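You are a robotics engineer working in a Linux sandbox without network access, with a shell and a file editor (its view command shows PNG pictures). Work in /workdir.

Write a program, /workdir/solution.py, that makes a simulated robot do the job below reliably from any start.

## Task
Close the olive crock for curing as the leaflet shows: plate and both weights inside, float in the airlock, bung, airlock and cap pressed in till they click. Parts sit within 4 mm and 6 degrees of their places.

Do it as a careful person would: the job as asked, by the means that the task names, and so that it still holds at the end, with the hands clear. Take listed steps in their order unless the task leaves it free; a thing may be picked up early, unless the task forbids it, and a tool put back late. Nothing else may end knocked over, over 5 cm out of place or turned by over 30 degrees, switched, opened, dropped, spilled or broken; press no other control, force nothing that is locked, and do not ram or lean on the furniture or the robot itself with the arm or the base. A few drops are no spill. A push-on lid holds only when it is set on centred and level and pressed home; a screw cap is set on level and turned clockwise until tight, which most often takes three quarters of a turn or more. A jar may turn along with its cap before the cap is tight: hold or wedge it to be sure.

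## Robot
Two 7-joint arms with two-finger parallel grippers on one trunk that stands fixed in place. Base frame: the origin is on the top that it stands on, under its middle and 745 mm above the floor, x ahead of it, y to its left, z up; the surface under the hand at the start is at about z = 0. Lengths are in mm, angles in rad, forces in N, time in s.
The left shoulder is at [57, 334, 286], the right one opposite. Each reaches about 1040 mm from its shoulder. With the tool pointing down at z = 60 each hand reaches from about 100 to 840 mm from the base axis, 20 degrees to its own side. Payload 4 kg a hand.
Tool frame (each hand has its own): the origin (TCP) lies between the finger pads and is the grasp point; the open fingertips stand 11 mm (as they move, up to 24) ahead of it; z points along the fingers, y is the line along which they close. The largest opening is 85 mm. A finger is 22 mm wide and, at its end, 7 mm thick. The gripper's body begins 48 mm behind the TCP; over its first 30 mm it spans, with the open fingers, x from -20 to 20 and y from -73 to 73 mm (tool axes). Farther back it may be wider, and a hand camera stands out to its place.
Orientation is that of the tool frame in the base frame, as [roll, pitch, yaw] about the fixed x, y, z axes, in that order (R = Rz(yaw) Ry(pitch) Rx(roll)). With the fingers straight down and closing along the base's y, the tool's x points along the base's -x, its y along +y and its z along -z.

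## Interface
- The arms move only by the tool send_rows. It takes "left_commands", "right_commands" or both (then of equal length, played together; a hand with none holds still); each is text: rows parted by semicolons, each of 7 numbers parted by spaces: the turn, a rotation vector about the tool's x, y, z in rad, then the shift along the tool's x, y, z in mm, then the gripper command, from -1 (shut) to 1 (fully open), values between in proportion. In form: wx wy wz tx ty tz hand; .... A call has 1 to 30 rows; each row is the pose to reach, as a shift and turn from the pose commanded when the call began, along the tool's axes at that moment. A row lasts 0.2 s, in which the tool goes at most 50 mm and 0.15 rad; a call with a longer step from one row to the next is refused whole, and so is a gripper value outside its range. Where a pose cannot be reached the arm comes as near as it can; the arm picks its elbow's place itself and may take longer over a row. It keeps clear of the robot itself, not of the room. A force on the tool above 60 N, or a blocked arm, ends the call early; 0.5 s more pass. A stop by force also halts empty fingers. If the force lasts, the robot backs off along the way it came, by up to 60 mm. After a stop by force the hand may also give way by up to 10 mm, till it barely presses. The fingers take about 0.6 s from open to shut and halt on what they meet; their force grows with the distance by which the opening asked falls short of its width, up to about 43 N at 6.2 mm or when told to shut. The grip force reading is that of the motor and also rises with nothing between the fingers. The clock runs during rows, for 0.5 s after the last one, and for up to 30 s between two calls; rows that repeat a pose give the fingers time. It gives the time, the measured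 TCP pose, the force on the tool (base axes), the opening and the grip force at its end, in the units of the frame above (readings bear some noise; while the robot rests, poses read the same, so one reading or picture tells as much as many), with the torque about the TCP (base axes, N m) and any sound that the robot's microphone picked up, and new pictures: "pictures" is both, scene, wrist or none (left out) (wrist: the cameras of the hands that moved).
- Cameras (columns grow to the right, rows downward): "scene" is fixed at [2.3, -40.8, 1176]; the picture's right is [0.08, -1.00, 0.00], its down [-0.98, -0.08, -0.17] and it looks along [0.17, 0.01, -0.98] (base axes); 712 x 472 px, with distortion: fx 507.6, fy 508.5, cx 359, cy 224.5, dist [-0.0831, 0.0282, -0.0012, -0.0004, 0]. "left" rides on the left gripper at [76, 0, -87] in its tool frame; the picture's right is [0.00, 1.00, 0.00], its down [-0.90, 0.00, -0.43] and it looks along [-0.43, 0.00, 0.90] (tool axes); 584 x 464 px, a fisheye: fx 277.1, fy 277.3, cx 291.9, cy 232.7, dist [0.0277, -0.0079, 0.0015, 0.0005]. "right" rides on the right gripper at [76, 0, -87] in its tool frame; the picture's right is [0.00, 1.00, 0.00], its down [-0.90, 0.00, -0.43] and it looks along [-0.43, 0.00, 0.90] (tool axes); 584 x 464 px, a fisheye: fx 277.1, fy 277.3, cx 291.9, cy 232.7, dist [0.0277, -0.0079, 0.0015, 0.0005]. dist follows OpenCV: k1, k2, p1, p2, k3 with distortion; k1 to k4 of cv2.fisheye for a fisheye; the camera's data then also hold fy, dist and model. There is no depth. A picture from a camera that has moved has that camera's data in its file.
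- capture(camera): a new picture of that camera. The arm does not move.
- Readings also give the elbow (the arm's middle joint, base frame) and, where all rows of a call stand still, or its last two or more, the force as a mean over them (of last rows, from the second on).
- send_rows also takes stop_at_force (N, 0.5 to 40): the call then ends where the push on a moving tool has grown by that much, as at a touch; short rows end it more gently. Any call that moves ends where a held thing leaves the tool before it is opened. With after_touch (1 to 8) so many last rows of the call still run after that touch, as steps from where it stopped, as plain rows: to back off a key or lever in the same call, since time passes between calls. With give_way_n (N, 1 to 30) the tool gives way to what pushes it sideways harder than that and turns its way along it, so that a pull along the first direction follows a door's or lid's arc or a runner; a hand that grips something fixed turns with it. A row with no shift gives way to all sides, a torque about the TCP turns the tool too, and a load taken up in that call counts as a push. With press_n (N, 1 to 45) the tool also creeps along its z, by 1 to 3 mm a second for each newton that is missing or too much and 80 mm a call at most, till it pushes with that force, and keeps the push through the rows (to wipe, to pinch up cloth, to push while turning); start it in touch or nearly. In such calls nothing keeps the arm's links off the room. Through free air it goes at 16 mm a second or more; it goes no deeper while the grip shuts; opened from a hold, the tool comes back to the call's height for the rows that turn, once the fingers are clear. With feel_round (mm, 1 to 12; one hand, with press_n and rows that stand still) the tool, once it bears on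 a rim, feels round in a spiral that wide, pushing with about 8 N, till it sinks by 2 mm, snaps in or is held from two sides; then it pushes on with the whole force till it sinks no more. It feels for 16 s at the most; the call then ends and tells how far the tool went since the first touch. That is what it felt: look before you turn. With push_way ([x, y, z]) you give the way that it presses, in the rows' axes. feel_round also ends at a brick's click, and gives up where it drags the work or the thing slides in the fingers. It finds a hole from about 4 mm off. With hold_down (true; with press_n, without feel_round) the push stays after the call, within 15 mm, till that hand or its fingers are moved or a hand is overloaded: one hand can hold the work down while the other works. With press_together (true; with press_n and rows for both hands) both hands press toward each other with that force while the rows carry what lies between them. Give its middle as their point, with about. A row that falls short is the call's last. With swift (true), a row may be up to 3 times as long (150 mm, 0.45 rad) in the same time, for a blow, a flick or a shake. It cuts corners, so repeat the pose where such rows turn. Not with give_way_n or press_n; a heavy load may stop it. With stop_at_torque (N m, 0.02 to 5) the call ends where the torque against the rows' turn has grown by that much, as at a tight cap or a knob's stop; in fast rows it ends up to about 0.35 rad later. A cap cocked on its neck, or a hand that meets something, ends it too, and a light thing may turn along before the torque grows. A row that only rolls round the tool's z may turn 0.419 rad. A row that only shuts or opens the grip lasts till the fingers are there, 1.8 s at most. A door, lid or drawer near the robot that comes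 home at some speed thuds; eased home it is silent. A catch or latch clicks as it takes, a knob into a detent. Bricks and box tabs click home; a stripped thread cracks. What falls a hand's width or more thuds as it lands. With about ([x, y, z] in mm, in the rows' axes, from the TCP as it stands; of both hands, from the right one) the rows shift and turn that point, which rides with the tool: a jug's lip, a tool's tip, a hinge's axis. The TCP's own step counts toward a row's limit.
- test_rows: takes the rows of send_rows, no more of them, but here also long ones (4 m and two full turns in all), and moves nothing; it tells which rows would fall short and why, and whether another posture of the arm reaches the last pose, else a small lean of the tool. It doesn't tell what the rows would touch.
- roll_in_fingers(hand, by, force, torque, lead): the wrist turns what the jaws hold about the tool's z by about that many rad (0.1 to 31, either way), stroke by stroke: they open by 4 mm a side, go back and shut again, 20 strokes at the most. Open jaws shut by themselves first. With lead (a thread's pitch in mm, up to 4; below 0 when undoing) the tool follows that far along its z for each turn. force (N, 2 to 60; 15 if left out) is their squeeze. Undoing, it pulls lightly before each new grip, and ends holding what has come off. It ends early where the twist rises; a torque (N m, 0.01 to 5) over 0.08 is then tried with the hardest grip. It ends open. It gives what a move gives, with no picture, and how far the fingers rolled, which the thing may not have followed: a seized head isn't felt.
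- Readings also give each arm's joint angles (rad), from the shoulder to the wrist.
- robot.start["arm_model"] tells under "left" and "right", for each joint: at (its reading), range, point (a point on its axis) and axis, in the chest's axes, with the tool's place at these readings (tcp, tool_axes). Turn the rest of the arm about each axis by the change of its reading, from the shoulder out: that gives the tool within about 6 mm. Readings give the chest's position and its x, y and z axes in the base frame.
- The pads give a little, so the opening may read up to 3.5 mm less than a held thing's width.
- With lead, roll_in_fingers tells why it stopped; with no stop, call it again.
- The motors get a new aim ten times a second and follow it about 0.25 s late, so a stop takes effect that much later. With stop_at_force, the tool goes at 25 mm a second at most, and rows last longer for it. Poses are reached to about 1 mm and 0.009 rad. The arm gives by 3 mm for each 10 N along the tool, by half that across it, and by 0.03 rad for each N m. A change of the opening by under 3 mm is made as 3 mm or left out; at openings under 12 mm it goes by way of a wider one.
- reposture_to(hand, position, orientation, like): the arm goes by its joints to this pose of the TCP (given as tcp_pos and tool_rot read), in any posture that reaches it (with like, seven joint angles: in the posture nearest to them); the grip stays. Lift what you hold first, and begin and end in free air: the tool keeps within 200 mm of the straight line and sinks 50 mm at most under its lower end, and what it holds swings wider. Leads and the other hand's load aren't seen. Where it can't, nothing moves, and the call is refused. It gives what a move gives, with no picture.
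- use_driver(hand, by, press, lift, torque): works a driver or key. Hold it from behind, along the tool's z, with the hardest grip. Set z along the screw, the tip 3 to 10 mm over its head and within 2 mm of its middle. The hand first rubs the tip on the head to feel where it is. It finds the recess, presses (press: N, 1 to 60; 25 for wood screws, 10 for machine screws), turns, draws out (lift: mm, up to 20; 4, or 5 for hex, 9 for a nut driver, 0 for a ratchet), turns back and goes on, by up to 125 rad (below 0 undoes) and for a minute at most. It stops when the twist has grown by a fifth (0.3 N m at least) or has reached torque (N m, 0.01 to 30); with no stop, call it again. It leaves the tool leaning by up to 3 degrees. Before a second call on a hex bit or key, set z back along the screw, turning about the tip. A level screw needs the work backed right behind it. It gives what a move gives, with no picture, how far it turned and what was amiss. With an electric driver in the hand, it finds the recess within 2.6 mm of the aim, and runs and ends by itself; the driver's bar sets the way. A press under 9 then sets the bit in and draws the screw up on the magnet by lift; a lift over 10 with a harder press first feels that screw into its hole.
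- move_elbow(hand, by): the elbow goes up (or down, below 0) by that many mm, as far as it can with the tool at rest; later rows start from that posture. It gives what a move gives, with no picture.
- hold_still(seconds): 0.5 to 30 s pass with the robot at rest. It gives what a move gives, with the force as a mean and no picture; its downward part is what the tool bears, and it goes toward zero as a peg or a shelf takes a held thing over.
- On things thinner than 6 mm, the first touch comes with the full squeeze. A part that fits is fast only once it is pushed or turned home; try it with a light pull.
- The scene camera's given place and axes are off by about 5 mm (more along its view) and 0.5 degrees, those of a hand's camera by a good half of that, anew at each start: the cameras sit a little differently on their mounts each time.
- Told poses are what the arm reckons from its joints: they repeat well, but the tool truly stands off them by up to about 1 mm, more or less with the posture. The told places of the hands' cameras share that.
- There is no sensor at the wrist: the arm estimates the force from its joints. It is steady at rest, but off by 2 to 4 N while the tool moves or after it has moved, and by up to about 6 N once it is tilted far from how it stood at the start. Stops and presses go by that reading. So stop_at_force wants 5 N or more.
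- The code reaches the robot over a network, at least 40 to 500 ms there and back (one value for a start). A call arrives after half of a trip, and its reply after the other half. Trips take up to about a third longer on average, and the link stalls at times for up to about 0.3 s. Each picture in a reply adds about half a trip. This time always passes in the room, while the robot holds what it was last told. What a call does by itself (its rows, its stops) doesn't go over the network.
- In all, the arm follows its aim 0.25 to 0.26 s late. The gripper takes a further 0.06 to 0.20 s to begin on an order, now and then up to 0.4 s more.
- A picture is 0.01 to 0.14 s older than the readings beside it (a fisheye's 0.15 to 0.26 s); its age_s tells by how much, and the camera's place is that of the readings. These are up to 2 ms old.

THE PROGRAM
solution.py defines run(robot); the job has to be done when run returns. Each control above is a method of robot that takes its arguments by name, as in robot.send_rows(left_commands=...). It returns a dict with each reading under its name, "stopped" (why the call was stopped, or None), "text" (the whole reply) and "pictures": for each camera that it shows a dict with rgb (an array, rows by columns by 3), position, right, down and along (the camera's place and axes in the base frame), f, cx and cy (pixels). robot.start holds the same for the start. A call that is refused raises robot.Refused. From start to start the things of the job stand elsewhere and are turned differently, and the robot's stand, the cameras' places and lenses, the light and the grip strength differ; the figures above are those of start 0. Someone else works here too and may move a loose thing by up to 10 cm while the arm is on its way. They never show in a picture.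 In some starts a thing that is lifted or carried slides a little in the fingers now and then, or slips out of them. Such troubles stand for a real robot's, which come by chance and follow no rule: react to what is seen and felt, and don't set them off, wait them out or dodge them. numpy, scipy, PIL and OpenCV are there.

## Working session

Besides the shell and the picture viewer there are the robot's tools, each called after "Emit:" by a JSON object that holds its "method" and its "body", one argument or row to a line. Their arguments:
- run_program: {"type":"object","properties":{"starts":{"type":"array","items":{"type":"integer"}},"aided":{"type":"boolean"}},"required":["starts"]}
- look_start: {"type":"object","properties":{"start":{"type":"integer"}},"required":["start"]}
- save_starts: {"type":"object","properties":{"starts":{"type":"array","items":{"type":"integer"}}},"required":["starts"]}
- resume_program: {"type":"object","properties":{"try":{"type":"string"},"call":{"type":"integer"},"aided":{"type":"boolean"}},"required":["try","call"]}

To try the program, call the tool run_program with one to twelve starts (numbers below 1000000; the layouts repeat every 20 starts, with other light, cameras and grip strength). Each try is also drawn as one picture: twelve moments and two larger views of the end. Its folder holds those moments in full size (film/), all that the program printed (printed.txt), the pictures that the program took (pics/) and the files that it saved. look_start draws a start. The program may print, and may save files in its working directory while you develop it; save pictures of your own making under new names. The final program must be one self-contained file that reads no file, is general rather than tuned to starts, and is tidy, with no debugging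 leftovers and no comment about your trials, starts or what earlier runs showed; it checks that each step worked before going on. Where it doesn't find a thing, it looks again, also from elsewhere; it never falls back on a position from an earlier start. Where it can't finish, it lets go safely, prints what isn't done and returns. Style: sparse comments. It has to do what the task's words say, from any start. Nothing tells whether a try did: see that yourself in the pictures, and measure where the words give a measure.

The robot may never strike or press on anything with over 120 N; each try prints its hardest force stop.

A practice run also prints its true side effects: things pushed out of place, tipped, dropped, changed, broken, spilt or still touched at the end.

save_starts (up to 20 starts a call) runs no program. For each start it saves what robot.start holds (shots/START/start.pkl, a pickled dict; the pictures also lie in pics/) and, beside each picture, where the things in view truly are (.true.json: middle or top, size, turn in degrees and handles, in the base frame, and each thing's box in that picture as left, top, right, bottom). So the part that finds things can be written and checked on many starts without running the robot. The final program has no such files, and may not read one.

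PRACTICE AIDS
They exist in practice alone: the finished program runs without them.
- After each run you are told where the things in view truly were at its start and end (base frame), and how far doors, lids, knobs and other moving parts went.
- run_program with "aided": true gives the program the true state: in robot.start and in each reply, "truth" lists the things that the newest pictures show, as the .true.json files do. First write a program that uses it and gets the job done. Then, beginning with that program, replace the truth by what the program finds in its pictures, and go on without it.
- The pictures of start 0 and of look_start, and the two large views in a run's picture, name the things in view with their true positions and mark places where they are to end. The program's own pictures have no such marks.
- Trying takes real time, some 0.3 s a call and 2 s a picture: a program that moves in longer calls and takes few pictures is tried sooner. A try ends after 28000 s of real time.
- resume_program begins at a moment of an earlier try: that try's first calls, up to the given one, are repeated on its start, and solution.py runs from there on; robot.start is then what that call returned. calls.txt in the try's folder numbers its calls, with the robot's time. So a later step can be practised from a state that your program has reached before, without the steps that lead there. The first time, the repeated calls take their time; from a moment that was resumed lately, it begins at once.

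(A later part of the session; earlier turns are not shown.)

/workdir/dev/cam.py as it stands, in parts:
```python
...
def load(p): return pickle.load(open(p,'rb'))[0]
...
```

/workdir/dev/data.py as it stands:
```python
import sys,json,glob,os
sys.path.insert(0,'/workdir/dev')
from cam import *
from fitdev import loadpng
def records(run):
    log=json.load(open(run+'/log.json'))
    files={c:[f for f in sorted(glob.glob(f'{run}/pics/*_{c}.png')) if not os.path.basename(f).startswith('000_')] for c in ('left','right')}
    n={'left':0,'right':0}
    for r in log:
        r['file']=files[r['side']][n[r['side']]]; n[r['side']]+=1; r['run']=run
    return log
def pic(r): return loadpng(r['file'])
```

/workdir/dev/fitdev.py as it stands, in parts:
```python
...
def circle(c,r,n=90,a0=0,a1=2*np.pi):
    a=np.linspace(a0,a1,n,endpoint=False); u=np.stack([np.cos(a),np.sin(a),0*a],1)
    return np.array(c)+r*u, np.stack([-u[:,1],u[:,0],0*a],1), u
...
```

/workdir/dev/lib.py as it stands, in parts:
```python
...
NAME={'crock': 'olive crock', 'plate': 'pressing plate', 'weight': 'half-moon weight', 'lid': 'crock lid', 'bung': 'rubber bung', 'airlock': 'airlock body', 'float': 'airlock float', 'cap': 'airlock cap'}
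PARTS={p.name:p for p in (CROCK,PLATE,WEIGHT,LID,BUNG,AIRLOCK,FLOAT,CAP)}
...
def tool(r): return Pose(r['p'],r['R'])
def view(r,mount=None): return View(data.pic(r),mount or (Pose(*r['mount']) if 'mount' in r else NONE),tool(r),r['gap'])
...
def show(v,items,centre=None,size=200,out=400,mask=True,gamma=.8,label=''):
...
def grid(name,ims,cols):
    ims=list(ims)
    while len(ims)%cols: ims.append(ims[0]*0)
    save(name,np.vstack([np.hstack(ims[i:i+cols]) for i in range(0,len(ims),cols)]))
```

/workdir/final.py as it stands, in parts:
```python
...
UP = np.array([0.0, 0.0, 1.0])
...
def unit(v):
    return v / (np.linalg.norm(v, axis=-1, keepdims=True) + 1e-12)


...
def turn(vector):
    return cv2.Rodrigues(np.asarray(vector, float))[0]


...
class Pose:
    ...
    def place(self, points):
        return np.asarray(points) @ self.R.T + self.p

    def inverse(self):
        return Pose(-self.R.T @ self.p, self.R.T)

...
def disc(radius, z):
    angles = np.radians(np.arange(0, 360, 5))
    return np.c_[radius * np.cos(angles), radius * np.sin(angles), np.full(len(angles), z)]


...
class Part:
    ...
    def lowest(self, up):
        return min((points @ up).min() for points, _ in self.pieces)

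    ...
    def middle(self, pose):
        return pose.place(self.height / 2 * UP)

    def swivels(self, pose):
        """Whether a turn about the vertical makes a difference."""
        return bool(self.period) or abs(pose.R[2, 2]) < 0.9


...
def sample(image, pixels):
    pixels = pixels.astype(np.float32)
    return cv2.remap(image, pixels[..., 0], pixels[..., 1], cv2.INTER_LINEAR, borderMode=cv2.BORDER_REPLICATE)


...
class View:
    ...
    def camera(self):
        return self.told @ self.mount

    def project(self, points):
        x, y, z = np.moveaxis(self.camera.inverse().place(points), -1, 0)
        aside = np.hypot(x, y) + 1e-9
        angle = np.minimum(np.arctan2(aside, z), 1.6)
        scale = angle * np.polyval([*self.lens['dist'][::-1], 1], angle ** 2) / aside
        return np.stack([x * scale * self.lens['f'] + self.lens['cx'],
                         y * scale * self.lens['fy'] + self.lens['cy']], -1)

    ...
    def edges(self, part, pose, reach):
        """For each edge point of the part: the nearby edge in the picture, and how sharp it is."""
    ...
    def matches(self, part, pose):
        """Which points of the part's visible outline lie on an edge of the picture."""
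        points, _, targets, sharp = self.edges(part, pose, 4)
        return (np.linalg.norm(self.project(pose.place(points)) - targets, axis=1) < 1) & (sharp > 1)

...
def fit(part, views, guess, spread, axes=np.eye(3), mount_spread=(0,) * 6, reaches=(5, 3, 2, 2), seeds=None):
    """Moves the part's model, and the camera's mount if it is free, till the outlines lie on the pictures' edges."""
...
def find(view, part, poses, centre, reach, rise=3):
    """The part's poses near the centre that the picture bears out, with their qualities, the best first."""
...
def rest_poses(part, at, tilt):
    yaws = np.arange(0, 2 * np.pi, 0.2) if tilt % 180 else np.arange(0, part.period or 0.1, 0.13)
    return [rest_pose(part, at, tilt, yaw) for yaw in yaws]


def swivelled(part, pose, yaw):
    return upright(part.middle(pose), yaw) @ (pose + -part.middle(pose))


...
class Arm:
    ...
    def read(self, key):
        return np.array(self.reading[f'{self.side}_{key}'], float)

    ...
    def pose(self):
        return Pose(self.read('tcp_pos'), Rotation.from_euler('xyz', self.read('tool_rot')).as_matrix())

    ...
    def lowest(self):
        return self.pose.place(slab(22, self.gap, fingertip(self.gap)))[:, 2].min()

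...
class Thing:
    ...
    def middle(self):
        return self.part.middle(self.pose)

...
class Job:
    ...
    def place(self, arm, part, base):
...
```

Emit:
{"method": "run_program", "body": {
  "starts": [132,131,104,110,113,66],
  "aided": true
}}

```text
start 132: the program ran to its end; ended at 227 s after 83 calls; force stops 0; side effects: none; picture: runs/038_start132/film.png
truly, at the start (base frame, mm): olive crock middle [389.0, 121.0, 58.0], turned -170.0 degrees; pressing plate middle [312.0, 567.0, 24.0], turned -63.0 degrees; half-moon weight middle [253.0, 406.0, 22.0], turned -154.0 degrees; half-moon weight middle [372.0, 420.0, 22.0], turned 87.0 degrees; crock lid middle [345.0, -153.0, 22.0], turned -90.0 degrees; airlock float middle [343.0, -303.0, 25.0], turned -90.0 degrees; rubber bung middle [199.0, -83.0, 14.0], turned -111.0 degrees; airlock body middle [440.0, -308.0, 38.0], turned -90.0 degrees; airlock cap middle [455.0, -220.0, 13.0], turned -90.0 degrees; olive crock leaflet middle [605.0, 127.0, 133.0], turned -90.0 degrees; airlock tray middle [355.0, -208.0, 11.0], turned -90.0 degrees
truly, at the end (base frame, mm): olive crock middle [389.0, 121.0, 58.0], turned -170.0 degrees; pressing plate middle [312.0, 567.0, 24.0], turned -63.0 degrees; half-moon weight middle [253.0, 406.0, 22.0], turned -154.0 degrees; half-moon weight middle [372.0, 420.0, 22.0], turned 87.0 degrees; crock lid middle [345.0, -153.0, 22.0], turned -90.0 degrees; airlock float middle [343.0, -303.0, 25.0], turned -90.0 degrees; rubber bung middle [199.0, -83.0, 14.0], turned -111.0 degrees; airlock body middle [440.0, -308.0, 38.0], turned -90.0 degrees; airlock cap middle [455.0, -220.0, 13.0], turned -90.0 degrees; balcony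 door left sash middle [289.0, 741.0, 362.0], slid to 0.0 (shut 0.0, open 600.0); weights tray middle [328.0, 494.0, 6.0], turned -93.0 degrees; airlock tray middle [355.0, -208.0, 11.0], turned -90.0 degrees
truly, parts that move: balcony door left sash slides from 0 (shut) to 600 (open) mm: 0 at the start, 0 to 0 on the way, 0 at the end

start 131: the program ran to its end; ended at 229 s after 86 calls; force stops 0; side effects: none; picture: runs/038_start131/film.png
truly, at the start (base frame, mm): olive crock middle [393.0, 168.0, 58.0], turned -16.0 degrees; pressing plate middle [329.0, 569.0, 24.0], turned -60.0 degrees; half-moon weight middle [258.0, 385.0, 22.0], turned 149.0 degrees; half-moon weight middle [395.0, 425.0, 22.0], turned 90.0 degrees; crock lid middle [345.0, -153.0, 22.0], turned -90.0 degrees; airlock float middle [343.0, -303.0, 25.0], turned -90.0 degrees; rubber bung middle [225.0, -151.0, 19.0], turned -19.0 degrees; airlock body middle [440.0, -308.0, 38.0], turned -90.0 degrees; airlock cap middle [455.0, -220.0, 13.0], turned -90.0 degrees; airlock tray middle [355.0, -208.0, 11.0], turned -90.0 degrees; olive crock leaflet middle [605.0, 127.0, 133.0], turned -90.0 degrees
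truly, at the end (base frame, mm): olive crock middle [393.0, 168.0, 58.0], turned -16.0 degrees; pressing plate middle [329.0, 569.0, 24.0], turned -60.0 degrees; half-moon weight middle [258.0, 385.0, 22.0], turned 149.0 degrees; half-moon weight middle [395.0, 425.0, 22.0], turned 90.0 degrees; crock lid middle [345.0, -153.0, 22.0], turned -90.0 degrees; airlock float middle [343.0, -303.0, 25.0], turned -90.0 degrees; rubber bung middle [225.0, -151.0, 19.0], turned -19.0 degrees; airlock body middle [440.0, -308.0, 38.0], turned -90.0 degrees; airlock cap middle [455.0, -220.0, 13.0], turned -90.0 degrees; balcony door left sash middle [289.0, 741.0, 362.0], slid to 0.0 (shut 0.0, open 600.0); weights tray middle [348.0, 497.0, 6.0], turned -90.0 degrees; airlock tray middle [355.0, -208.0, 11.0], turned -90.0 degrees
truly, parts that move: balcony door left sash slides from 0 (shut) to 600 (open) mm: 0 at the start, 0 to 0 on the way, 0 at the end

start 104: the program ran to its end; ended at 170 s after 78 calls; force stops 0; side effects: none; picture: runs/038_start104/film.png
truly, at the start (base frame, mm): olive crock middle [387.0, -52.0, 58.0], turned -86.0 degrees; pressing plate middle [323.0, 414.0, 24.0], turned -60.0 degrees; half-moon weight middle [282.0, 270.0, 22.0], turned -90.0 degrees; half-moon weight middle [390.0, 271.0, 22.0], turned 90.0 degrees; crock lid middle [345.0, -303.0, 22.0], turned -90.0 degrees; airlock float middle [343.0, -453.0, 25.0], turned -90.0 degrees; rubber bung middle [146.0, -301.0, 14.0], turned -164.0 degrees; airlock body middle [440.0, -458.0, 38.0], turned -90.0 degrees; airlock cap middle [455.0, -370.0, 13.0], turned -90.0 degrees; olive crock leaflet middle [612.0, -10.0, 133.0], turned -90.0 degrees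; airlock tray middle [355.0, -358.0, 11.0], turned -90.0 degrees
truly, at the end (base frame, mm): olive crock middle [387.0, -52.0, 58.0], turned -86.0 degrees; pressing plate middle [323.0, 414.0, 24.0], turned -60.0 degrees; half-moon weight middle [282.0, 270.0, 22.0], turned -90.0 degrees; half-moon weight middle [390.0, 271.0, 22.0], turned 90.0 degrees; crock lid middle [345.0, -303.0, 22.0], turned -90.0 degrees; airlock float middle [343.0, -453.0, 25.0], turned -90.0 degrees; rubber bung middle [146.0, -301.0, 14.0], turned -164.0 degrees; airlock body middle [440.0, -458.0, 38.0], turned -90.0 degrees; airlock cap middle [455.0, -370.0, 13.0], turned -90.0 degrees; balcony door left sash middle [289.0, 591.0, 362.0], slid to 0.0 (shut 0.0, open 600.0); weights tray middle [344.0, 342.0, 6.0], turned -90.0 degrees; airlock tray middle [355.0, -358.0, 11.0], turned -90.0 degrees
truly, parts that move: balcony door left sash slides from 0 (shut) to 600 (open) mm: 0 at the start, 0 to 0 on the way, 0 at the end
HARNESS the right arm fell short

start 110: the program ran to its end; ended at 255 s after 85 calls; force stops 0; side effects: none; picture: runs/038_start110/film.png
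truly, at the start (base frame, mm): olive crock middle [383.0, -91.0, 58.0], turned -13.0 degrees; pressing plate middle [331.0, 326.0, 24.0], turned -60.0 degrees; half-moon weight middle [290.0, 182.0, 22.0], turned -90.0 degrees; half-moon weight middle [398.0, 183.0, 22.0], turned 90.0 degrees; crock lid middle [345.0, -353.0, 22.0], turned -90.0 degrees; airlock float middle [343.0, -503.0, 25.0], turned -90.0 degrees; rubber bung middle [226.0, -382.0, 19.0], turned 177.0 degrees; airlock body middle [440.0, -508.0, 38.0], turned -90.0 degrees; airlock cap middle [455.0, -420.0, 13.0], turned -90.0 degrees; olive crock leaflet middle [612.0, -135.0, 133.0], turned -89.0 degrees; airlock tray middle [355.0, -408.0, 11.0], turned -90.0 degrees
truly, at the end (base frame, mm): olive crock middle [383.0, -91.0, 58.0], turned -13.0 degrees; pressing plate middle [331.0, 326.0, 24.0], turned -60.0 degrees; half-moon weight middle [290.0, 182.0, 22.0], turned -90.0 degrees; half-moon weight middle [398.0, 183.0, 22.0], turned 90.0 degrees; crock lid middle [345.0, -353.0, 22.0], turned -90.0 degrees; airlock float middle [343.0, -503.0, 25.0], turned -90.0 degrees; rubber bung middle [226.0, -382.0, 19.0], turned 177.0 degrees; airlock body middle [440.0, -508.0, 38.0], turned -90.0 degrees; airlock cap middle [455.0, -420.0, 13.0], turned -90.0 degrees; balcony door left sash middle [289.0, 541.0, 362.0], slid to 0.0 (shut 0.0, open 600.0); airlock tray middle [355.0, -408.0, 11.0], turned -90.0 degrees; weights tray middle [351.0, 254.0, 6.0], turned -90.0 degrees
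truly, parts that move: balcony door left sash slides from 0 (shut) to 600 (open) mm: 0 at the start, 0 to 0 on the way, 0 at the end

start 113: the program ran to its end; ended at 192 s after 79 calls; force stops 0; side effects: none; picture: runs/038_start113/film.png
truly, at the start (base frame, mm): olive crock middle [341.0, -147.0, 58.0], turned -88.0 degrees; pressing plate middle [271.0, 269.0, 24.0], turned -63.0 degrees; half-moon weight middle [222.0, 128.0, 22.0], turned -93.0 degrees; half-moon weight middle [330.0, 122.0, 22.0], turned 87.0 degrees; crock lid middle [295.0, -403.0, 22.0], turned -90.0 degrees; airlock float middle [293.0, -553.0, 25.0], turned -90.0 degrees; rubber bung middle [222.0, -540.0, 19.0], turned 21.0 degrees; airlock body middle [390.0, -558.0, 38.0], turned -90.0 degrees; airlock cap middle [405.0, -470.0, 13.0], turned -90.0 degrees; olive crock leaflet middle [564.0, -115.0, 133.0], turned -90.0 degrees; airlock tray middle [305.0, -458.0, 11.0], turned -90.0 degrees
truly, at the end (base frame, mm): olive crock middle [341.0, -147.0, 58.0], turned -88.0 degrees; pressing plate middle [271.0, 269.0, 24.0], turned -63.0 degrees; half-moon weight middle [222.0, 128.0, 22.0], turned -93.0 degrees; half-moon weight middle [330.0, 122.0, 22.0], turned 87.0 degrees; crock lid middle [295.0, -403.0, 22.0], turned -90.0 degrees; airlock float middle [293.0, -553.0, 25.0], turned -90.0 degrees; rubber bung middle [222.0, -540.0, 19.0], turned 21.0 degrees; airlock body middle [390.0, -558.0, 38.0], turned -90.0 degrees; airlock cap middle [405.0, -470.0, 13.0], turned -90.0 degrees; balcony door left sash middle [239.0, 491.0, 362.0], slid to 0.0 (shut 0.0, open 600.0); airlock tray middle [305.0, -458.0, 11.0], turned -90.0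 degrees; weights tray middle [287.0, 196.0, 6.0], turned -93.0 degrees
truly, parts that move: balcony door left sash slides from 0 (shut) to 600 (open) mm: 0 at the start, 0 to 0 on the way, 0 at the end

start 66: the program ran to its end; ended at 187 s after 80 calls; force stops 0; side effects: none; picture: runs/038_start66/film.png
truly, at the start (base frame, mm): olive crock middle [406.0, -73.0, 58.0], turned -100.0 degrees; pressing plate middle [316.0, 400.0, 24.0], turned -57.0 degrees; half-moon weight middle [283.0, 254.0, 22.0], turned -87.0 degrees; half-moon weight middle [391.0, 260.0, 22.0], turned 93.0 degrees; crock lid middle [345.0, -303.0, 22.0], turned -90.0 degrees; airlock float middle [343.0, -453.0, 25.0], turned -90.0 degrees; rubber bung middle [123.0, -193.0, 14.0], turned -119.0 degrees; airlock body middle [440.0, -458.0, 38.0], turned -90.0 degrees; airlock cap middle [455.0, -370.0, 13.0], turned -90.0 degrees; olive crock leaflet middle [605.0, -23.0, 133.0], turned -90.0 degrees; airlock tray middle [355.0, -358.0, 11.0], turned -90.0 degrees
truly, at the end (base frame, mm): olive crock middle [406.0, -73.0, 58.0], turned -100.0 degrees; pressing plate middle [316.0, 400.0, 24.0], turned -57.0 degrees; half-moon weight middle [283.0, 254.0, 22.0], turned -87.0 degrees; half-moon weight middle [391.0, 260.0, 22.0], turned 93.0 degrees; crock lid middle [345.0, -303.0, 22.0], turned -90.0 degrees; airlock float middle [343.0, -453.0, 25.0], turned -90.0 degrees; rubber bung middle [123.0, -193.0, 14.0], turned -119.0 degrees; airlock body middle [440.0, -458.0, 38.0], turned -90.0 degrees; airlock cap middle [455.0, -370.0, 13.0], turned -90.0 degrees; balcony door left sash middle [289.0, 591.0, 362.0], slid to 0.0 (shut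 0.0, open 600.0); weights tray middle [340.0, 329.0, 6.0], turned -87.0 degrees; airlock tray middle [355.0, -358.0, 11.0], turned -90.0 degrees
truly, parts that move: balcony door left sash slides from 0 (shut) to 600 (open) mm: 0 at the start, 0 to 0 on the way, 0 at the end
HARNESS the right arm fell short
```

```bash
cd /workdir && for r in runs/038*; do echo == $r; grep -E "identify 3|HARNESS|reach" $r/out.txt | cut -c1-260; done; cd dev; cat > id2.py <<'E'
from lib import *
import pickle,sys
from multiprocessing import Pool
def sets():
    for run in sorted(glob.glob('/workdir/runs/*/log.json')):
        run=os.path.dirname(run)
        if run.split('/')[-1]<'018': continue
        rs=data.records(run); g=[]
        for i,r in enumerate(rs):
            if r['tag'].startswith('examine'):
                if g and rs[g[0]]['tag']!=r['tag']: g=[]
                g.append(i)
                if len(g)==3: yield run,[rs[k] for k in g],g[0]; g=[]
            else: g=[]
def work(a):
    run,rs,i=a
    part=PARTS[rs[0]['tag'].split()[-1]]; ts=[t for t in rs[0]['truth'] if t['name']==NAME[part.name]]
    if not ts: return
    t=ts[0]; views=[view(r) for r in rs]; at=np.array(t['centre'],float)
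    poses = [pose for v in views for tilt in part.tilts for _, pose in find(v, part, rest_poses(part, at, tilt), at, 20)[:1]]
    poses += [swivelled(part, pose, np.pi) for pose in poses if part.swivels(pose)]
    poses = [fit(part, views, pose, (3, 3, 2, 0, 0, 0.1 * part.swivels(pose)), reaches=(5, 5, 3, 2, 2)) for pose in poses]
    poses = [pose for pose in poses if -3 < pose.p[2] + part.lowest(pose.R[2]) < 10]
    return run,i,part.name,t,[(p.p,p.R) for p in poses]
if __name__=='__main__':
    with Pool(2) as P: out=[o for o in P.map(work,list(sets())) if o]
    pickle.dump(out,open('/tmp/id2.pkl','wb')); print(len(out)); print(out[0][3])
E
time python3 id2.py
```

```text
== runs/038_start104
  identify 3 tilt 180 yaw 0 [0.68, 0.79, 0.68] [344.0, -455.0, 44.0] err=[0.6, -1.9, -0.6]
  identify 3 tilt 0 yaw 0 [0.93, 0.96, 0.95] [456.0, -372.0, 6.0] err=[1.1, -1.5, 1.2]
   125.7 right  p=[162.2, -280.2, 214.9] F=[-0.9, -1.7, -1.2] gap=85.1 ["right hand out of reach, approached as far as the arm can: row 9 (row 9: the arm would meet the robot's body; short by 3.0 mm and 0.105 rad)"]
   126.8 right  p=[162.2, -280.2, 214.8] F=[-0.9, -1.7, -1.2] gap=85.1 ["right hand out of reach, approached as far as the arm can: row 2 (row 2: the arm would meet the robot's body; short by 2.0 mm and 0.07 rad)"]
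   127.6 right  p=[162.2, -280.2, 214.9] F=[-0.9, -1.7, -1.3] gap=85.1 ["right hand out of reach, approached as far as the arm can: row 1 (row 1: the arm would meet the robot's body; short by 14.0 mm and 0.122 rad"]
   128.4 right  p=[162.2, -280.2, 214.9] F=[-0.9, -1.7, -1.2] gap=85.1 ["right hand out of reach, approached as far as the arm can: row 1 (row 1: the arm would meet the robot's body; short by 14.0 mm and 0.122 rad"]
   129.2 right  p=[162.2, -280.2, 214.9] F=[-0.9, -1.6, -1.2] gap=85.1 ["right hand out of reach, approached as far as the arm can: row 1 (row 1: the arm would meet the robot's body; short by 14.0 mm and 0.122 rad"]
   130.0 right  p=[162.2, -280.2, 214.9] F=[-0.9, -1.7, -1.2] gap=85.1 ["right hand out of reach, approached as far as the arm can: row 1 (row 1: the arm would meet the robot's body; short by 14.0 mm and 0.122 rad"]
HARNESS the right arm fell short
  identify 3 tilt 0 yaw 0 [0.98, 0.55, 0.98] [440.0, -460.0, 8.0] err=[0.4, -1.8, 1.0]
== runs/038_start110
  identify 3 tilt 180 yaw 0 [0.65, 0.8, 0.77] [344.0, -502.0, 45.0] err=[0.8, 0.8, -0.4]
  identify 3 tilt 0 yaw 0 [0.96, 0.95, 0.96] [455.0, -419.0, 6.0] err=[0.4, 0.9, 0.9]
  identify 3 tilt 0 yaw 0 [0.81, 0.89, 0.79] [226.0, -381.0, 5.0] err=[0.4, 0.7, 0.2]
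  identify 3 tilt 0 yaw 0 [0.81, 0.97, 0.81] [441.0, -507.0, 8.0] err=[0.5, 0.8, 1.1]
== runs/038_start113
  identify 3 tilt 180 yaw 0 [0.81, 0.8, 0.76] [292.0, -554.0, 44.0] err=[-0.6, -0.5, -0.5]
  identify 3 tilt 0 yaw 0 [0.96, 0.92, 0.96] [404.0, -470.0, 6.0] err=[-0.6, -0.4, 0.7]
  identify 3 tilt 0 yaw 0 [0.88, 0.89, 0.85] [222.0, -541.0, 5.0] err=[-0.0, -0.7, -0.0]
  identify 3 tilt 0 yaw 0 [0.96, 0.96, 0.97] [390.0, -559.0, 8.0] err=[-0.2, -0.5, 0.8]
== runs/038_start131
  identify 3 tilt 180 yaw 0 [0.77, 0.76, 0.63] [342.0, -303.0, 43.0] err=[-1.2, 0.1, -1.6]
  identify 3 tilt 0 yaw 0 [0.96, 0.89, 0.96] [454.0, -220.0, 5.0] err=[-1.3, -0.3, 0.3]
  identify 3 tilt 0 yaw 0 [0.8, 0.91, 0.79] [224.0, -152.0, 5.0] err=[-1.0, -0.8, -0.1]
  identify 3 tilt 0 yaw 0 [0.85, 0.97, 0.87] [439.0, -308.0, 8.0] err=[-0.6, -0.1, 0.6]
== runs/038_start132
  identify 3 tilt 180 yaw 0 [0.8, 0.78, 0.78] [343.0, -303.0, 44.0] err=[-0.4, 0.1, -0.7]
  identify 3 tilt 0 yaw 0 [0.96, 0.94, 0.95] [455.0, -220.0, 6.0] err=[-0.4, -0.0, 0.7]
  identify 3 tilt 0 yaw 0 [0.75, 0.91, 0.78] [199.0, -83.0, 0.0] err=[-0.2, 0.3, 0.4] TILT=3
  identify 3 tilt 0 yaw 0 [0.98, 0.93, 0.95] [440.0, -308.0, 8.0] err=[-0.3, 0.2, 0.8]
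== runs/038_start66
  identify 3 tilt 180 yaw 0 [0.82, 0.82, 0.81] [344.0, -453.0, 44.0] err=[1.2, 0.3, -0.8]
  identify 3 tilt 0 yaw 0 [0.96, 0.96, 0.96] [456.0, -369.0, 5.0] err=[0.7, 0.7, 0.1]
   129.3 right  p=[133.1, -179.2, 161.9] F=[-1.6, -1.4, -0.5] gap=85.1 ['right hand out of reach, approached as far as the arm can: row 4 (row 4: joint 1 at its end (1 is at the shoulder); short by 19.0 mm and 0.0']
   130.1 right  p=[134.3, -178.4, 159.9] F=[-1.1, -0.9, -0.9] gap=85.1 ['right hand out of reach, approached as far as the arm can: row 1 (row 1: joint 1 at its end (1 is at the shoulder); short by 16.0 mm and 0.0']
   130.9 right  p=[135.1, -177.8, 158.1] F=[-1.2, -0.5, 0.1] gap=85.1 ['right hand out of reach, approached as far as the arm can: row 1 (row 1: joint 1 at its end (1 is at the shoulder); short by 16.0 mm and 0.0']
   131.6 right  p=[135.4, -177.1, 156.3] F=[-1.5, -1.3, 0.6] gap=85.1 ['right hand out of reach, approached as far as the arm can: row 1 (row 1: joint 1 at its end (1 is at the shoulder); short by 16.0 mm and 0.0']
HARNESS the right arm fell short
  identify 3 tilt 0 yaw 0 [0.91, 0.96, 0.91] [441.0, -458.0, 7.0] err=[1.0, 0.1, 0.3]
73
{'name': 'rubber bung', 'centre': [346.0, -155.0, 20.0], 'size': [30.0, 30.0, 27.0], 'yaw': 110.0, 'tilt': 90, 'foot_top_z': [1.0, 38.0]}
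real	1m11.369s
user	2m9.348s
sys	0m1.216s
```

```bash
cd /workdir/dev && cat > id3.py <<'E'
from lib import *
import pickle
S=pickle.load(open('/tmp/id2.pkl','rb')); R={}
out=[]
for run,i,name,t,ps in S:
    rs=R.setdefault(run,data.records(run)); views=[view(r) for r in rs[i:i+3]]; part=PARTS[name]
    C=[]
    for p in ps:
        p=Pose(*p); D=[];H=[]
        for v in views:
            pts,_,tg,sh=v.edges(part,p,4); D.append(np.linalg.norm(v.project(p.place(pts))-tg,axis=1)); H.append(sh)
        ax=p.R[:,2]
        C.append(((round(np.degrees(p.tilt)),int(np.degrees(np.arctan2(ax[1],ax[0]))) if part.swivels(p) else 0),np.linalg.norm((part.middle(p)-t['centre'])[:2]),np.concatenate(D),np.concatenate(H)))
    out.append((run[-11:],i,name,t,C))
pickle.dump(out,open('/tmp/id3.pkl','wb'))
E
python3 id3.py; cat > id4.py <<'E'
import pickle,numpy as np
S=pickle.load(open('/tmp/id3.pkl','rb'))
V=[(1,1,.35),(1,1,.5),(1,1,.6),(1,2,.35),(1,2,.5),(1,3,.35)]
same=lambda a,b:a[0]==b[0] and abs((a[1]-b[1]+180)%360-180)<30
for n,i,name,t,C in sorted(S,key=lambda s:(s[2],s[3]['tilt'])):
    if not C: print(n,i,name,'none'); continue
    row=[]
    for d,h,b in V:
        sc=[(np.sum(((D<d)&(H>h))-b),k) for k,e,D,H in C]; best=max(sc)
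        second=max([s for s in sc if not same(s[1],best[1])],default=(0,0))
        row.append(f"{best[1][0]:3d}/{best[1][1]:4d} {best[0]-second[0]:3.0f}")
    print(n[1:3],n[-2:],f'{i:3d} {name:7s} {t["tilt"]:3d} {t["yaw"]:4.0f}|',' |'.join(row))
E
python3 id4.py
```

```text
20 50  32 airlock   0  -90|   0/   0 340 |  0/   0 326 |  0/   0 317 |  0/   0 342 |  0/   0 328 |  0/   0 316
20 50  36 airlock   0  -90|   0/   0 432 |  0/   0 404 |  0/   0 384 |  0/   0 437 |  0/   0 408 |  0/   0 419
21 55  25 airlock   0  -90|   0/   0 303 |  0/   0 273 |  0/   0 253 |  0/   0 309 |  0/   0 279 |  0/   0 331
21 55  30 airlock   0  -90|   0/   0 441 |  0/   0 412 |  0/   0 392 |  0/   0 472 |  0/   0 442 |  0/   0 475
21 55  36 airlock   0  -90|   0/   0 329 |  0/   0 300 |  0/   0 281 |  0/   0 341 |  0/   0 312 |  0/   0 349
21 55  40 airlock   0  -90|   0/   0 460 |  0/   0 431 |  0/   0 412 |  0/   0 497 |  0/   0 468 |  0/   0 504
20 53  30 airlock  90  175|  90/ -94  45 | 90/ -94  36 | 90/ -94  29 | 90/ -94  45 | 90/ -94  36 | 90/ -94  25
21 53  30 airlock  90  175|  90/ -95  35 | 90/ -95  32 | 90/ -95  30 | 90/ -95  27 | 90/ -95  24 | 90/  84   6
21 57  65 airlock  90    6|  90/  95 190 | 90/  95 180 | 90/  95 173 | 90/  95 194 | 90/  95 184 | 90/  95 214
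21 55  46 airlock  91 -148|  90/ 120   8 | 90/ 120  14 | 90/ 120  17 | 90/ 120   4 | 90/ 120  10 | 90/ 120  19
21 56  36 airlock  91 -139|  90/ 129  35 | 90/ 129  42 | 90/ 129  46 | 90/ 129  30 | 90/ 129  36 | 90/ 129  38
18 48  37 airlock 180    3| 180/   0 284 |180/   0 270 |180/   0 261 |180/   0 283 |180/   0 269 |180/   0 277
19 49  33 airlock 180 -104| 180/   0 147 |180/   0  42 |180/   0 -27 |180/   0 128 |180/   0  24 |180/   0  90
19 49  37 airlock 180 -104| 180/   0 244 |180/   0 144 |180/   0  77 |180/   0 222 |180/   0 122 |180/   0 152
19 49  15 bung      0   37|   0/   0 149 |  0/   0 162 |  0/   0 167 |  0/   0 130 |  0/   0 144 |  0/   0 119
20 50  16 bung      0  177|   0/   0 104 |  0/   0 104 |  0/   0 103 |  0/   0 104 |  0/   0 104 |  0/   0 102
20 50  20 bung      0  177|   0/   0 144 |  0/   0 149 |  0/   0 152 |  0/   0 142 |  0/   0 147 |  0/   0  99
4_ 18   6 bung     61   78|  61/-115  14 | 61/-115  12 | 61/-115  12 | 61/-115  13 | 61/-115  12 | 61/-115  12
4_ 18  10 bung     61   78|   0/   0   1 |  0/   0   2 |  0/   0   1 | 61/ 137   1 | 61/ 137   2 | 61/ -40   0
18 48  20 bung     90  110|  90/  19 125 | 90/  19 120 | 90/  19 118 | 90/  19  92 | 90/  19  88 | 90/  19  84
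19 47  16 bung     90  -49|  90/  41  79 | 90/  41  74 | 90/  41  70 | 90/  41  62 | 90/  41  57 | 90/  41  53
20 53  16 bung     90  161|  90/-110 130 | 90/-110 126 | 90/-110 123 | 90/-110 113 | 90/-110 108 | 90/-110  79
21 53  16 bung     90  161|  90/-110 152 | 90/-110 150 | 90/-110 148 | 90/-110 126 | 90/-110 124 | 90/-110 115
25 66  73 bung     90  180|  90/ -88  81 | 90/ -88  76 | 90/ -88  72 | 90/ -88  65 | 90/ -88  60 | 90/ -88  55
21 56  19 bung    180 -175| 180/   0 159 |180/   0 140 |180/   0 126 |180/   0 119 |180/   0 100 |180/   0 122
21 57  19 bung    180    7| 180/   0 231 |180/   0 209 |180/   0 194 |180/   0 207 |180/   0 185 |180/   0 178
21 57  26 bung    180    7| 180/   0 163 |180/   0 144 |180/   0 132 |180/   0 146 |180/   0 128 |180/   0 111
021_start57 33 bung none
21 57  37 bung    180    7| 180/   0  39 |180/   0  32 |180/   0  27 |180/   0  40 |180/   0  33 |180/   0  39
21 57  41 bung    180    7| 180/   0 171 |180/   0 154 |180/   0 144 |180/   0 129 |180/   0 112 |180/   0 118
21 57  48 bung    180    7| 180/   0 169 |180/   0 152 |180/   0 140 |180/   0 139 |180/   0 122 |180/   0 109
20 50  60 cap      93   19|  90/ 102  31 | 90/ 102  16 | 90/ 102   6 | 90/ 102  31 | 90/ 102  16 | 90/ 102  23
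21 53  61 cap      93 -164|  90/ -77  24 | 90/ -77  40 | 90/ -77  50 | 90/ -77  24 | 90/ -77  40 | 90/ -77  22
21 55  78 cap      93 -172|  90/ -89  49 | 90/ -89  64 | 90/ -89  73 | 90/ -89  49 | 90/ -89  64 | 90/ -89  44
21 57  89 cap      93   12|  90/ 103  40 | 90/ 103  54 | 90/ 103  64 | 90/ 103  46 | 90/ 103  60 | 90/ 103  45
19 49  75 cap     180  156| 180/   0  35 |  0/   0   9 |  0/   0  38 |180/   0  34 |  0/   0  10 |180/   0  32
21 55  57 float     0  -86| 180/   0  15 |  0/   0  12 |  0/   0  31 |  0/   0   8 |  0/   0  36 |  0/   0  15
21 56  50 float     0  -90| 180/   0  22 |  0/   0   6 |  0/   0  25 |  0/   0   4 |  0/   0  32 |  0/   0   9
37 55  32 float     0  -94| 180/   0  23 |  0/   0   4 |  0/   0  23 |  0/   0   9 |  0/   0  36 |  0/   0  13
25 66 105 float    75  146|  90/  88  10 | 90/  88  18 | 90/  88  22 | 90/  88  17 | 90/  88  23 | 90/  88  15
25 66 109 float    75  146|  90/  84  25 | 90/  84  30 | 90/  84  34 | 90/  84  26 | 90/  84  32 | 90/  84  25
25 66 113 float    75  146|  90/  89  14 | 90/  89  20 | 90/  89  25 | 90/  90  26 | 90/  90  32 | 90/  90  26
25 66 117 float    75  146|  90/  89  15 | 90/  89  22 | 90/  89  26 | 90/  91  18 | 90/  91  25 | 90/  89  19
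20 50  48 float    89  -38|  90/  49   4 | 90/  49  14 | 90/  49  20 | 90/  49   5 | 90/  49  14 | 90/  49   7
20 53  42 float    89  174|  90/  83  26 | 90/  83  16 | 90/  83  10 | 90/  83  15 | 90/  83   6 | 90/  83  14
21 53  42 float    89  174|  90/  84  40 | 90/  84  30 | 90/  84  24 | 90/  84  33 | 90/  84  23 | 90/  84  33
21 55  66 float    89   99|  90/   7   1 | 90/   7  12 | 90/   7  19 | 90/   7   4 | 90/   7  15 | 90/   7   2
21 56  56 float    89  158|  90/-112  12 | 90/-112   2 | 90/  67   4 | 90/-112  15 | 90/-112   5 | 90/-112  15
21 57  77 float    90   -5|  90/  84   5 | 90/  84  14 | 90/  84  19 | 90/  84   6 | 90/  84  14 | 90/  84   5
18 48  55 float   180  102| 180/   0 104 |180/   0  76 |180/   0  57 |180/   0 104 |180/   0  76 |180/   0 104
19 49  57 float   180  -70| 180/   0 109 |180/   0  82 |180/   0  63 |180/   0 109 |180/   0  82 |180/   0 109
38_start104 7 lid none
38_start104 10 lid none
38_start104 13 lid none
38_start110 7 lid none
38_start110 10 lid none
38_start110 13 lid none
38_start110 16 lid none
38_start113 7 lid none
38_start113 10 lid none
38_start113 13 lid none
38_start113 16 lid none
38_start131 8 lid none
38_start131 11 lid none
38_start131 14 lid none
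8_ 31  17 lid       0  -90|   0/   0  45 |  0/   0  14 |  0/   0  -6 |  0/   0  42 |  0/   0  12 |  0/   0  40
38_start132 7 lid none
38_start132 10 lid none
38_start132 13 lid none
38_start132 16 lid none
038_start66 7 lid none
038_start66 10 lid none
038_start66 13 lid none
```

```bash
cd /workdir/dev && python3 - <<'E'
s=open('id2.py').read()
s=s.replace("""            if r['tag'].startswith('examine'):
""","""            if r['tag'].startswith('examine'):
                if r['tag'].endswith('lid'):
                    aim=tool(r).place([0,0,60]); t=min(r['truth'],key=lambda t:np.linalg.norm(t['centre']-aim))
                    r['tag']='examine '+{v:k for k,v in NAME.items()}[t['name']]
""")
open('id2.py','w').write(s)
E
python3 id2.py && cat > id5.py <<'E'
from lib import *
import pickle
S=pickle.load(open('/tmp/id2.pkl','rb')); R={}; ims=[]
for run,i,name,t,ps in sorted(S,key=lambda s:(s[2],s[3]['tilt'])):
    if name not in('float','cap') or not ps or t['tilt']==75: continue
    rs=R.setdefault(run,data.records(run)); views=[view(r) for r in rs[i:i+3]]; part=PARTS[name]
    ps=[Pose(*p) for p in ps]; best=max(ps,key=lambda p:sum(np.sum(v.matches(part,p)-.35) for v in views))
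    flip=Pose(part.middle(best),turn(np.pi*(UP if part.swivels(best) else np.array([1.,0,0]))))@(best+-part.middle(best))
    flip=fit(part,views,flip,(3,3,2,0,0,.1*part.swivels(flip)))
    row=[]
    for p in (best,flip):
        D=[];H=[]
        for v in views:
            pts,_,tg,sh=v.edges(part,p,4); hole=np.hypot(pts[:,0],pts[:,1])<part.pieces[1][0][0,0]+.3
            hole&=pts[:,2]<.1
            D.append(np.linalg.norm(v.project(p.place(pts))-tg,axis=1)[hole]); H.append(sh[hole])
        D,H=np.concatenate(D),np.concatenate(H)
        row.append(f"t{np.degrees(p.tilt):3.0f} n{len(D):3d} "+' '.join(f'{np.mean((D<d)&(H>h)):.2f}' for d,h in ((1,1),(1,2),(1,3),(1,5),(.6,1))) if len(D) else f"t{np.degrees(p.tilt):3.0f} n  0"+' '*25)
    print(len(ims),run[-11:],name,t['tilt'],' | '.join(row))
    v=views[-1]; c=np.array(t['centre'],float); d=np.linalg.norm(v.camera.p-c)
    im=show(v,[],centre=v.project(c),size=277*70/d,out=200,gamma=.8,label=f"{len(ims)} tilt {t['tilt']}")
    q=(v.project(best.p)-v.project(c))*200/(277*70/d)+100; cv2.circle(im,(int(q[0]),int(q[1])),2,(0,0,255),-1)
    ims.append(im)
grid('id5',ims,7)
E
python3 id5.py
```

```text
73
{'name': 'rubber bung', 'centre': [346.0, -155.0, 20.0], 'size': [30.0, 30.0, 27.0], 'yaw': 110.0, 'tilt': 90, 'foot_top_z': [1.0, 38.0]}
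0 38_start104 cap 0 t  0 n  0                          | t180 n287 0.05 0.00 0.00 0.00 0.05
1 38_start110 cap 0 t  0 n  0                          | t180 n282 0.15 0.05 0.03 0.02 0.06
2 38_start113 cap 0 t  0 n  0                          | t180 n279 0.15 0.08 0.01 0.00 0.04
3 38_start131 cap 0 t  0 n  0                          | t180 n288 0.03 0.01 0.01 0.00 0.01
4 38_start132 cap 0 t  0 n  0                          | t180 n283 0.08 0.08 0.08 0.05 0.04
5 038_start66 cap 0 t  0 n  0                          | t180 n271 0.08 0.04 0.00 0.00 0.03
6 020_start50 cap 93 t 90 n182 0.48 0.48 0.43 0.18 0.29 | t 90 n 90 0.22 0.22 0.22 0.12 0.12
7 021_start53 cap 93 t 90 n 90 0.22 0.22 0.20 0.16 0.12 | t 90 n183 0.12 0.10 0.09 0.05 0.04
8 021_start55 cap 93 t 90 n 91 0.40 0.40 0.34 0.23 0.24 | t 90 n181 0.12 0.12 0.12 0.08 0.08
9 021_start57 cap 93 t 90 n 90 0.51 0.51 0.47 0.38 0.10 | t 90 n179 0.14 0.12 0.10 0.06 0.08
10 019_start49 cap 180 t180 n271 0.42 0.42 0.41 0.38 0.15 | t  0 n  0                         
11 021_start55 float 0 t180 n128 0.23 0.05 0.00 0.00 0.20 | t  0 n  0                         
12 021_start56 float 0 t180 n131 0.24 0.04 0.00 0.00 0.23 | t  0 n  0                         
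13 037_start55 float 0 t180 n130 0.28 0.03 0.00 0.00 0.21 | t  0 n  0                         
14 38_start104 float 0 t  0 n  0                          | t180 n136 0.07 0.01 0.00 0.00 0.04
15 38_start110 float 0 t180 n133 0.38 0.14 0.02 0.00 0.29 | t  0 n  0                         
16 38_start113 float 0 t180 n132 0.28 0.08 0.02 0.00 0.28 | t  0 n  0                         
17 38_start131 float 0 t180 n136 0.30 0.18 0.08 0.00 0.21 | t  0 n  0                         
18 38_start132 float 0 t180 n135 0.34 0.14 0.00 0.00 0.32 | t  0 n  0                         
19 038_start66 float 0 t180 n128 0.40 0.19 0.08 0.01 0.34 | t  0 n  0                         
20 020_start50 float 89 t 90 n 42 0.74 0.74 0.74 0.48 0.57 | t 90 n 85 0.39 0.38 0.35 0.31 0.34
21 020_start53 float 89 t 90 n 85 0.53 0.40 0.38 0.31 0.52 | t 90 n 42 0.36 0.36 0.36 0.31 0.33
22 021_start53 float 89 t 90 n 87 0.48 0.40 0.39 0.32 0.40 | t 90 n 43 0.33 0.33 0.33 0.33 0.26
23 021_start55 float 89 t 90 n 42 0.45 0.45 0.36 0.26 0.14 | t 90 n 87 0.22 0.20 0.17 0.17 0.20
24 021_start56 float 89 t 90 n 90 0.38 0.38 0.36 0.29 0.28 | t 90 n 45 0.42 0.33 0.29 0.11 0.31
25 021_start57 float 90 t 90 n 43 0.77 0.74 0.70 0.60 0.70 | t 90 n 85 0.42 0.40 0.39 0.33 0.26
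26 018_start48 float 180 t180 n132 0.83 0.83 0.83 0.83 0.70 | t  0 n  0                         
27 019_start49 float 180 t180 n129 0.82 0.82 0.82 0.82 0.73 | t  0 n  0                         
```

View /workdir/view/id5.png

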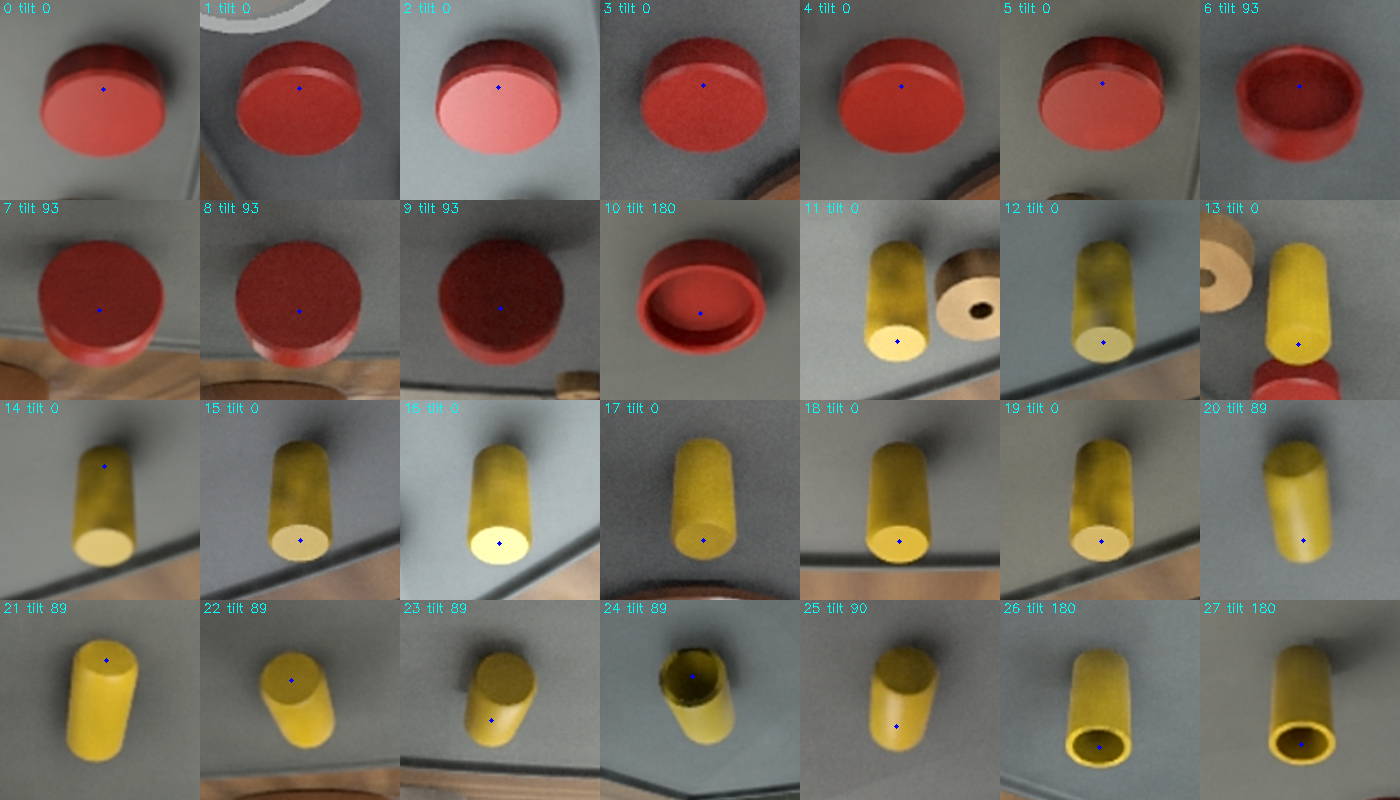

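```bash
cd /workdir/dev && cat > id6.py <<'E'
from lib import *
import pickle
S=pickle.load(open('/tmp/id2.pkl','rb')); R={}; n=0; keep=[]
for run,i,name,t,ps in sorted(S,key=lambda s:(s[2],s[3]['tilt'])):
    if name not in('float','cap') or not ps or t['tilt']==75: continue
    rs=R.setdefault(run,data.records(run)); views=[view(r) for r in rs[i:i+3]]; part=PARTS[name]
    ps=[Pose(*p) for p in ps]; best=max(ps,key=lambda p:sum(np.sum(v.matches(part,p)-.35) for v in views))
    row=[]
    for v in views:
        eye=best.inverse().place(v.camera.p); end=0 if eye[2]<0 else part.height
        face=abs(unit(eye-end*UP)[2]); out=[]
        for f in (.65,.8):
            pts=np.vstack([disc(part.radius*f*s,end) for s in np.sqrt(np.linspace(.05,1,6))])
            L=sample(v.lab,v.project(best.place(pts))[None])[0,:,0]
            out.append(np.subtract(*np.percentile(L,(80,20)))/np.median(L))
        row.append(f"{'foot' if end==0 else 'top '} c{face:.2f} L{np.median(L):3.0f} "+' '.join(f'{o:.2f}' for o in out))
    print(f'{n:2d}',name[:3],f"{t['tilt']:3d}",' | '.join(row)); n+=1
E
python3 id6.py
```

```text
 0 cap   0 top  c0.68 L 37 0.07 0.09 | top  c0.68 L 35 0.06 0.07 | top  c0.68 L 42 0.06 0.07
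 1 cap   0 top  c0.69 L 27 0.08 0.10 | top  c0.61 L 44 0.07 0.09 | top  c0.69 L 29 0.09 0.09
 2 cap   0 top  c0.67 L 61 0.09 0.11 | top  c0.69 L 53 0.12 0.14 | top  c0.70 L 60 0.10 0.12
 3 cap   0 top  c0.67 L 32 0.06 0.07 | top  c0.82 L 32 0.04 0.04 | top  c0.69 L 33 0.07 0.07
 4 cap   0 top  c0.68 L 32 0.10 0.10 | top  c0.76 L 31 0.03 0.04 | top  c0.70 L 32 0.07 0.08
 5 cap   0 top  c0.73 L 37 0.06 0.07 | top  c0.68 L 36 0.08 0.10 | top  c0.68 L 37 0.06 0.07
 6 cap  93 foot c0.69 L 13 0.30 0.41 | top  c0.67 L  9 0.16 0.22 | foot c0.67 L 14 0.28 0.36
 7 cap  93 top  c0.69 L 22 0.09 0.11 | foot c0.80 L  7 0.89 0.94 | top  c0.91 L 17 0.05 0.06
 8 cap  93 top  c0.70 L 27 0.09 0.10 | foot c0.88 L  7 0.65 0.80 | top  c0.92 L 18 0.05 0.05
 9 cap  93 top  c0.68 L  8 0.17 0.25 | foot c0.92 L  7 0.43 0.68 | top  c0.92 L  7 0.18 0.26
10 cap 180 foot c0.68 L 25 0.83 0.79 | foot c0.69 L 23 0.57 0.55 | foot c0.69 L 26 0.80 0.75
11 flo   0 foot c0.65 L 84 0.01 0.04 | foot c0.64 L 69 0.04 0.10 | foot c0.64 L 89 0.01 0.04
12 flo   0 foot c0.62 L 66 0.02 0.08 | foot c0.71 L 53 0.02 0.04 | foot c0.63 L 65 0.01 0.04
13 flo   0 foot c0.63 L 62 0.03 0.04 | foot c0.64 L 71 0.05 0.06 | foot c0.64 L 66 0.05 0.05
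14 flo   0 top  c0.63 L 78 0.01 0.06 | top  c0.71 L 54 0.02 0.03 | top  c0.63 L 75 0.01 0.06
15 flo   0 foot c0.64 L 74 0.01 0.09 | foot c0.72 L 59 0.04 0.05 | foot c0.65 L 71 0.01 0.04
16 flo   0 foot c0.63 L 93 0.01 0.04 | foot c0.73 L 73 0.03 0.05 | foot c0.66 L 98 0.00 0.01
17 flo   0 foot c0.64 L 52 0.02 0.03 | foot c0.79 L 61 0.05 0.06 | foot c0.64 L 52 0.03 0.03
18 flo   0 foot c0.66 L 72 0.01 0.02 | foot c0.79 L 63 0.06 0.07 | foot c0.65 L 73 0.01 0.03
19 flo   0 foot c0.70 L 72 0.01 0.04 | foot c0.72 L 54 0.03 0.04 | foot c0.63 L 71 0.01 0.04
20 flo  89 top  c0.64 L 27 0.24 0.28 | foot c0.56 L 30 0.15 0.18 | top  c0.63 L 26 0.21 0.25
21 flo  89 foot c0.63 L 54 0.08 0.10 | top  c0.62 L 10 0.42 0.45 | foot c0.62 L 51 0.06 0.09
22 flo  89 foot c0.64 L 52 0.06 0.08 | top  c0.78 L  9 0.97 1.28 | foot c0.89 L 38 0.06 0.08
23 flo  89 top  c0.64 L 31 0.14 0.17 | foot c0.47 L 42 0.26 0.23 | top  c0.90 L 27 0.13 0.17
24 flo  89 foot c0.63 L 14 0.74 0.76 | top  c0.90 L 29 0.04 0.08 | foot c0.90 L 10 1.16 1.33
25 flo  90 top  c0.65 L 25 0.13 0.17 | foot c0.90 L 16 0.75 0.79 | top  c0.85 L 21 0.22 0.27
26 flo 180 foot c0.65 L 21 0.41 1.03 | foot c0.64 L 26 0.17 0.75 | foot c0.65 L 26 0.37 1.02
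27 flo 180 foot c0.64 L 21 0.65 1.40 | foot c0.65 L 32 0.24 0.45 | foot c0.65 L 20 0.84 1.61
```

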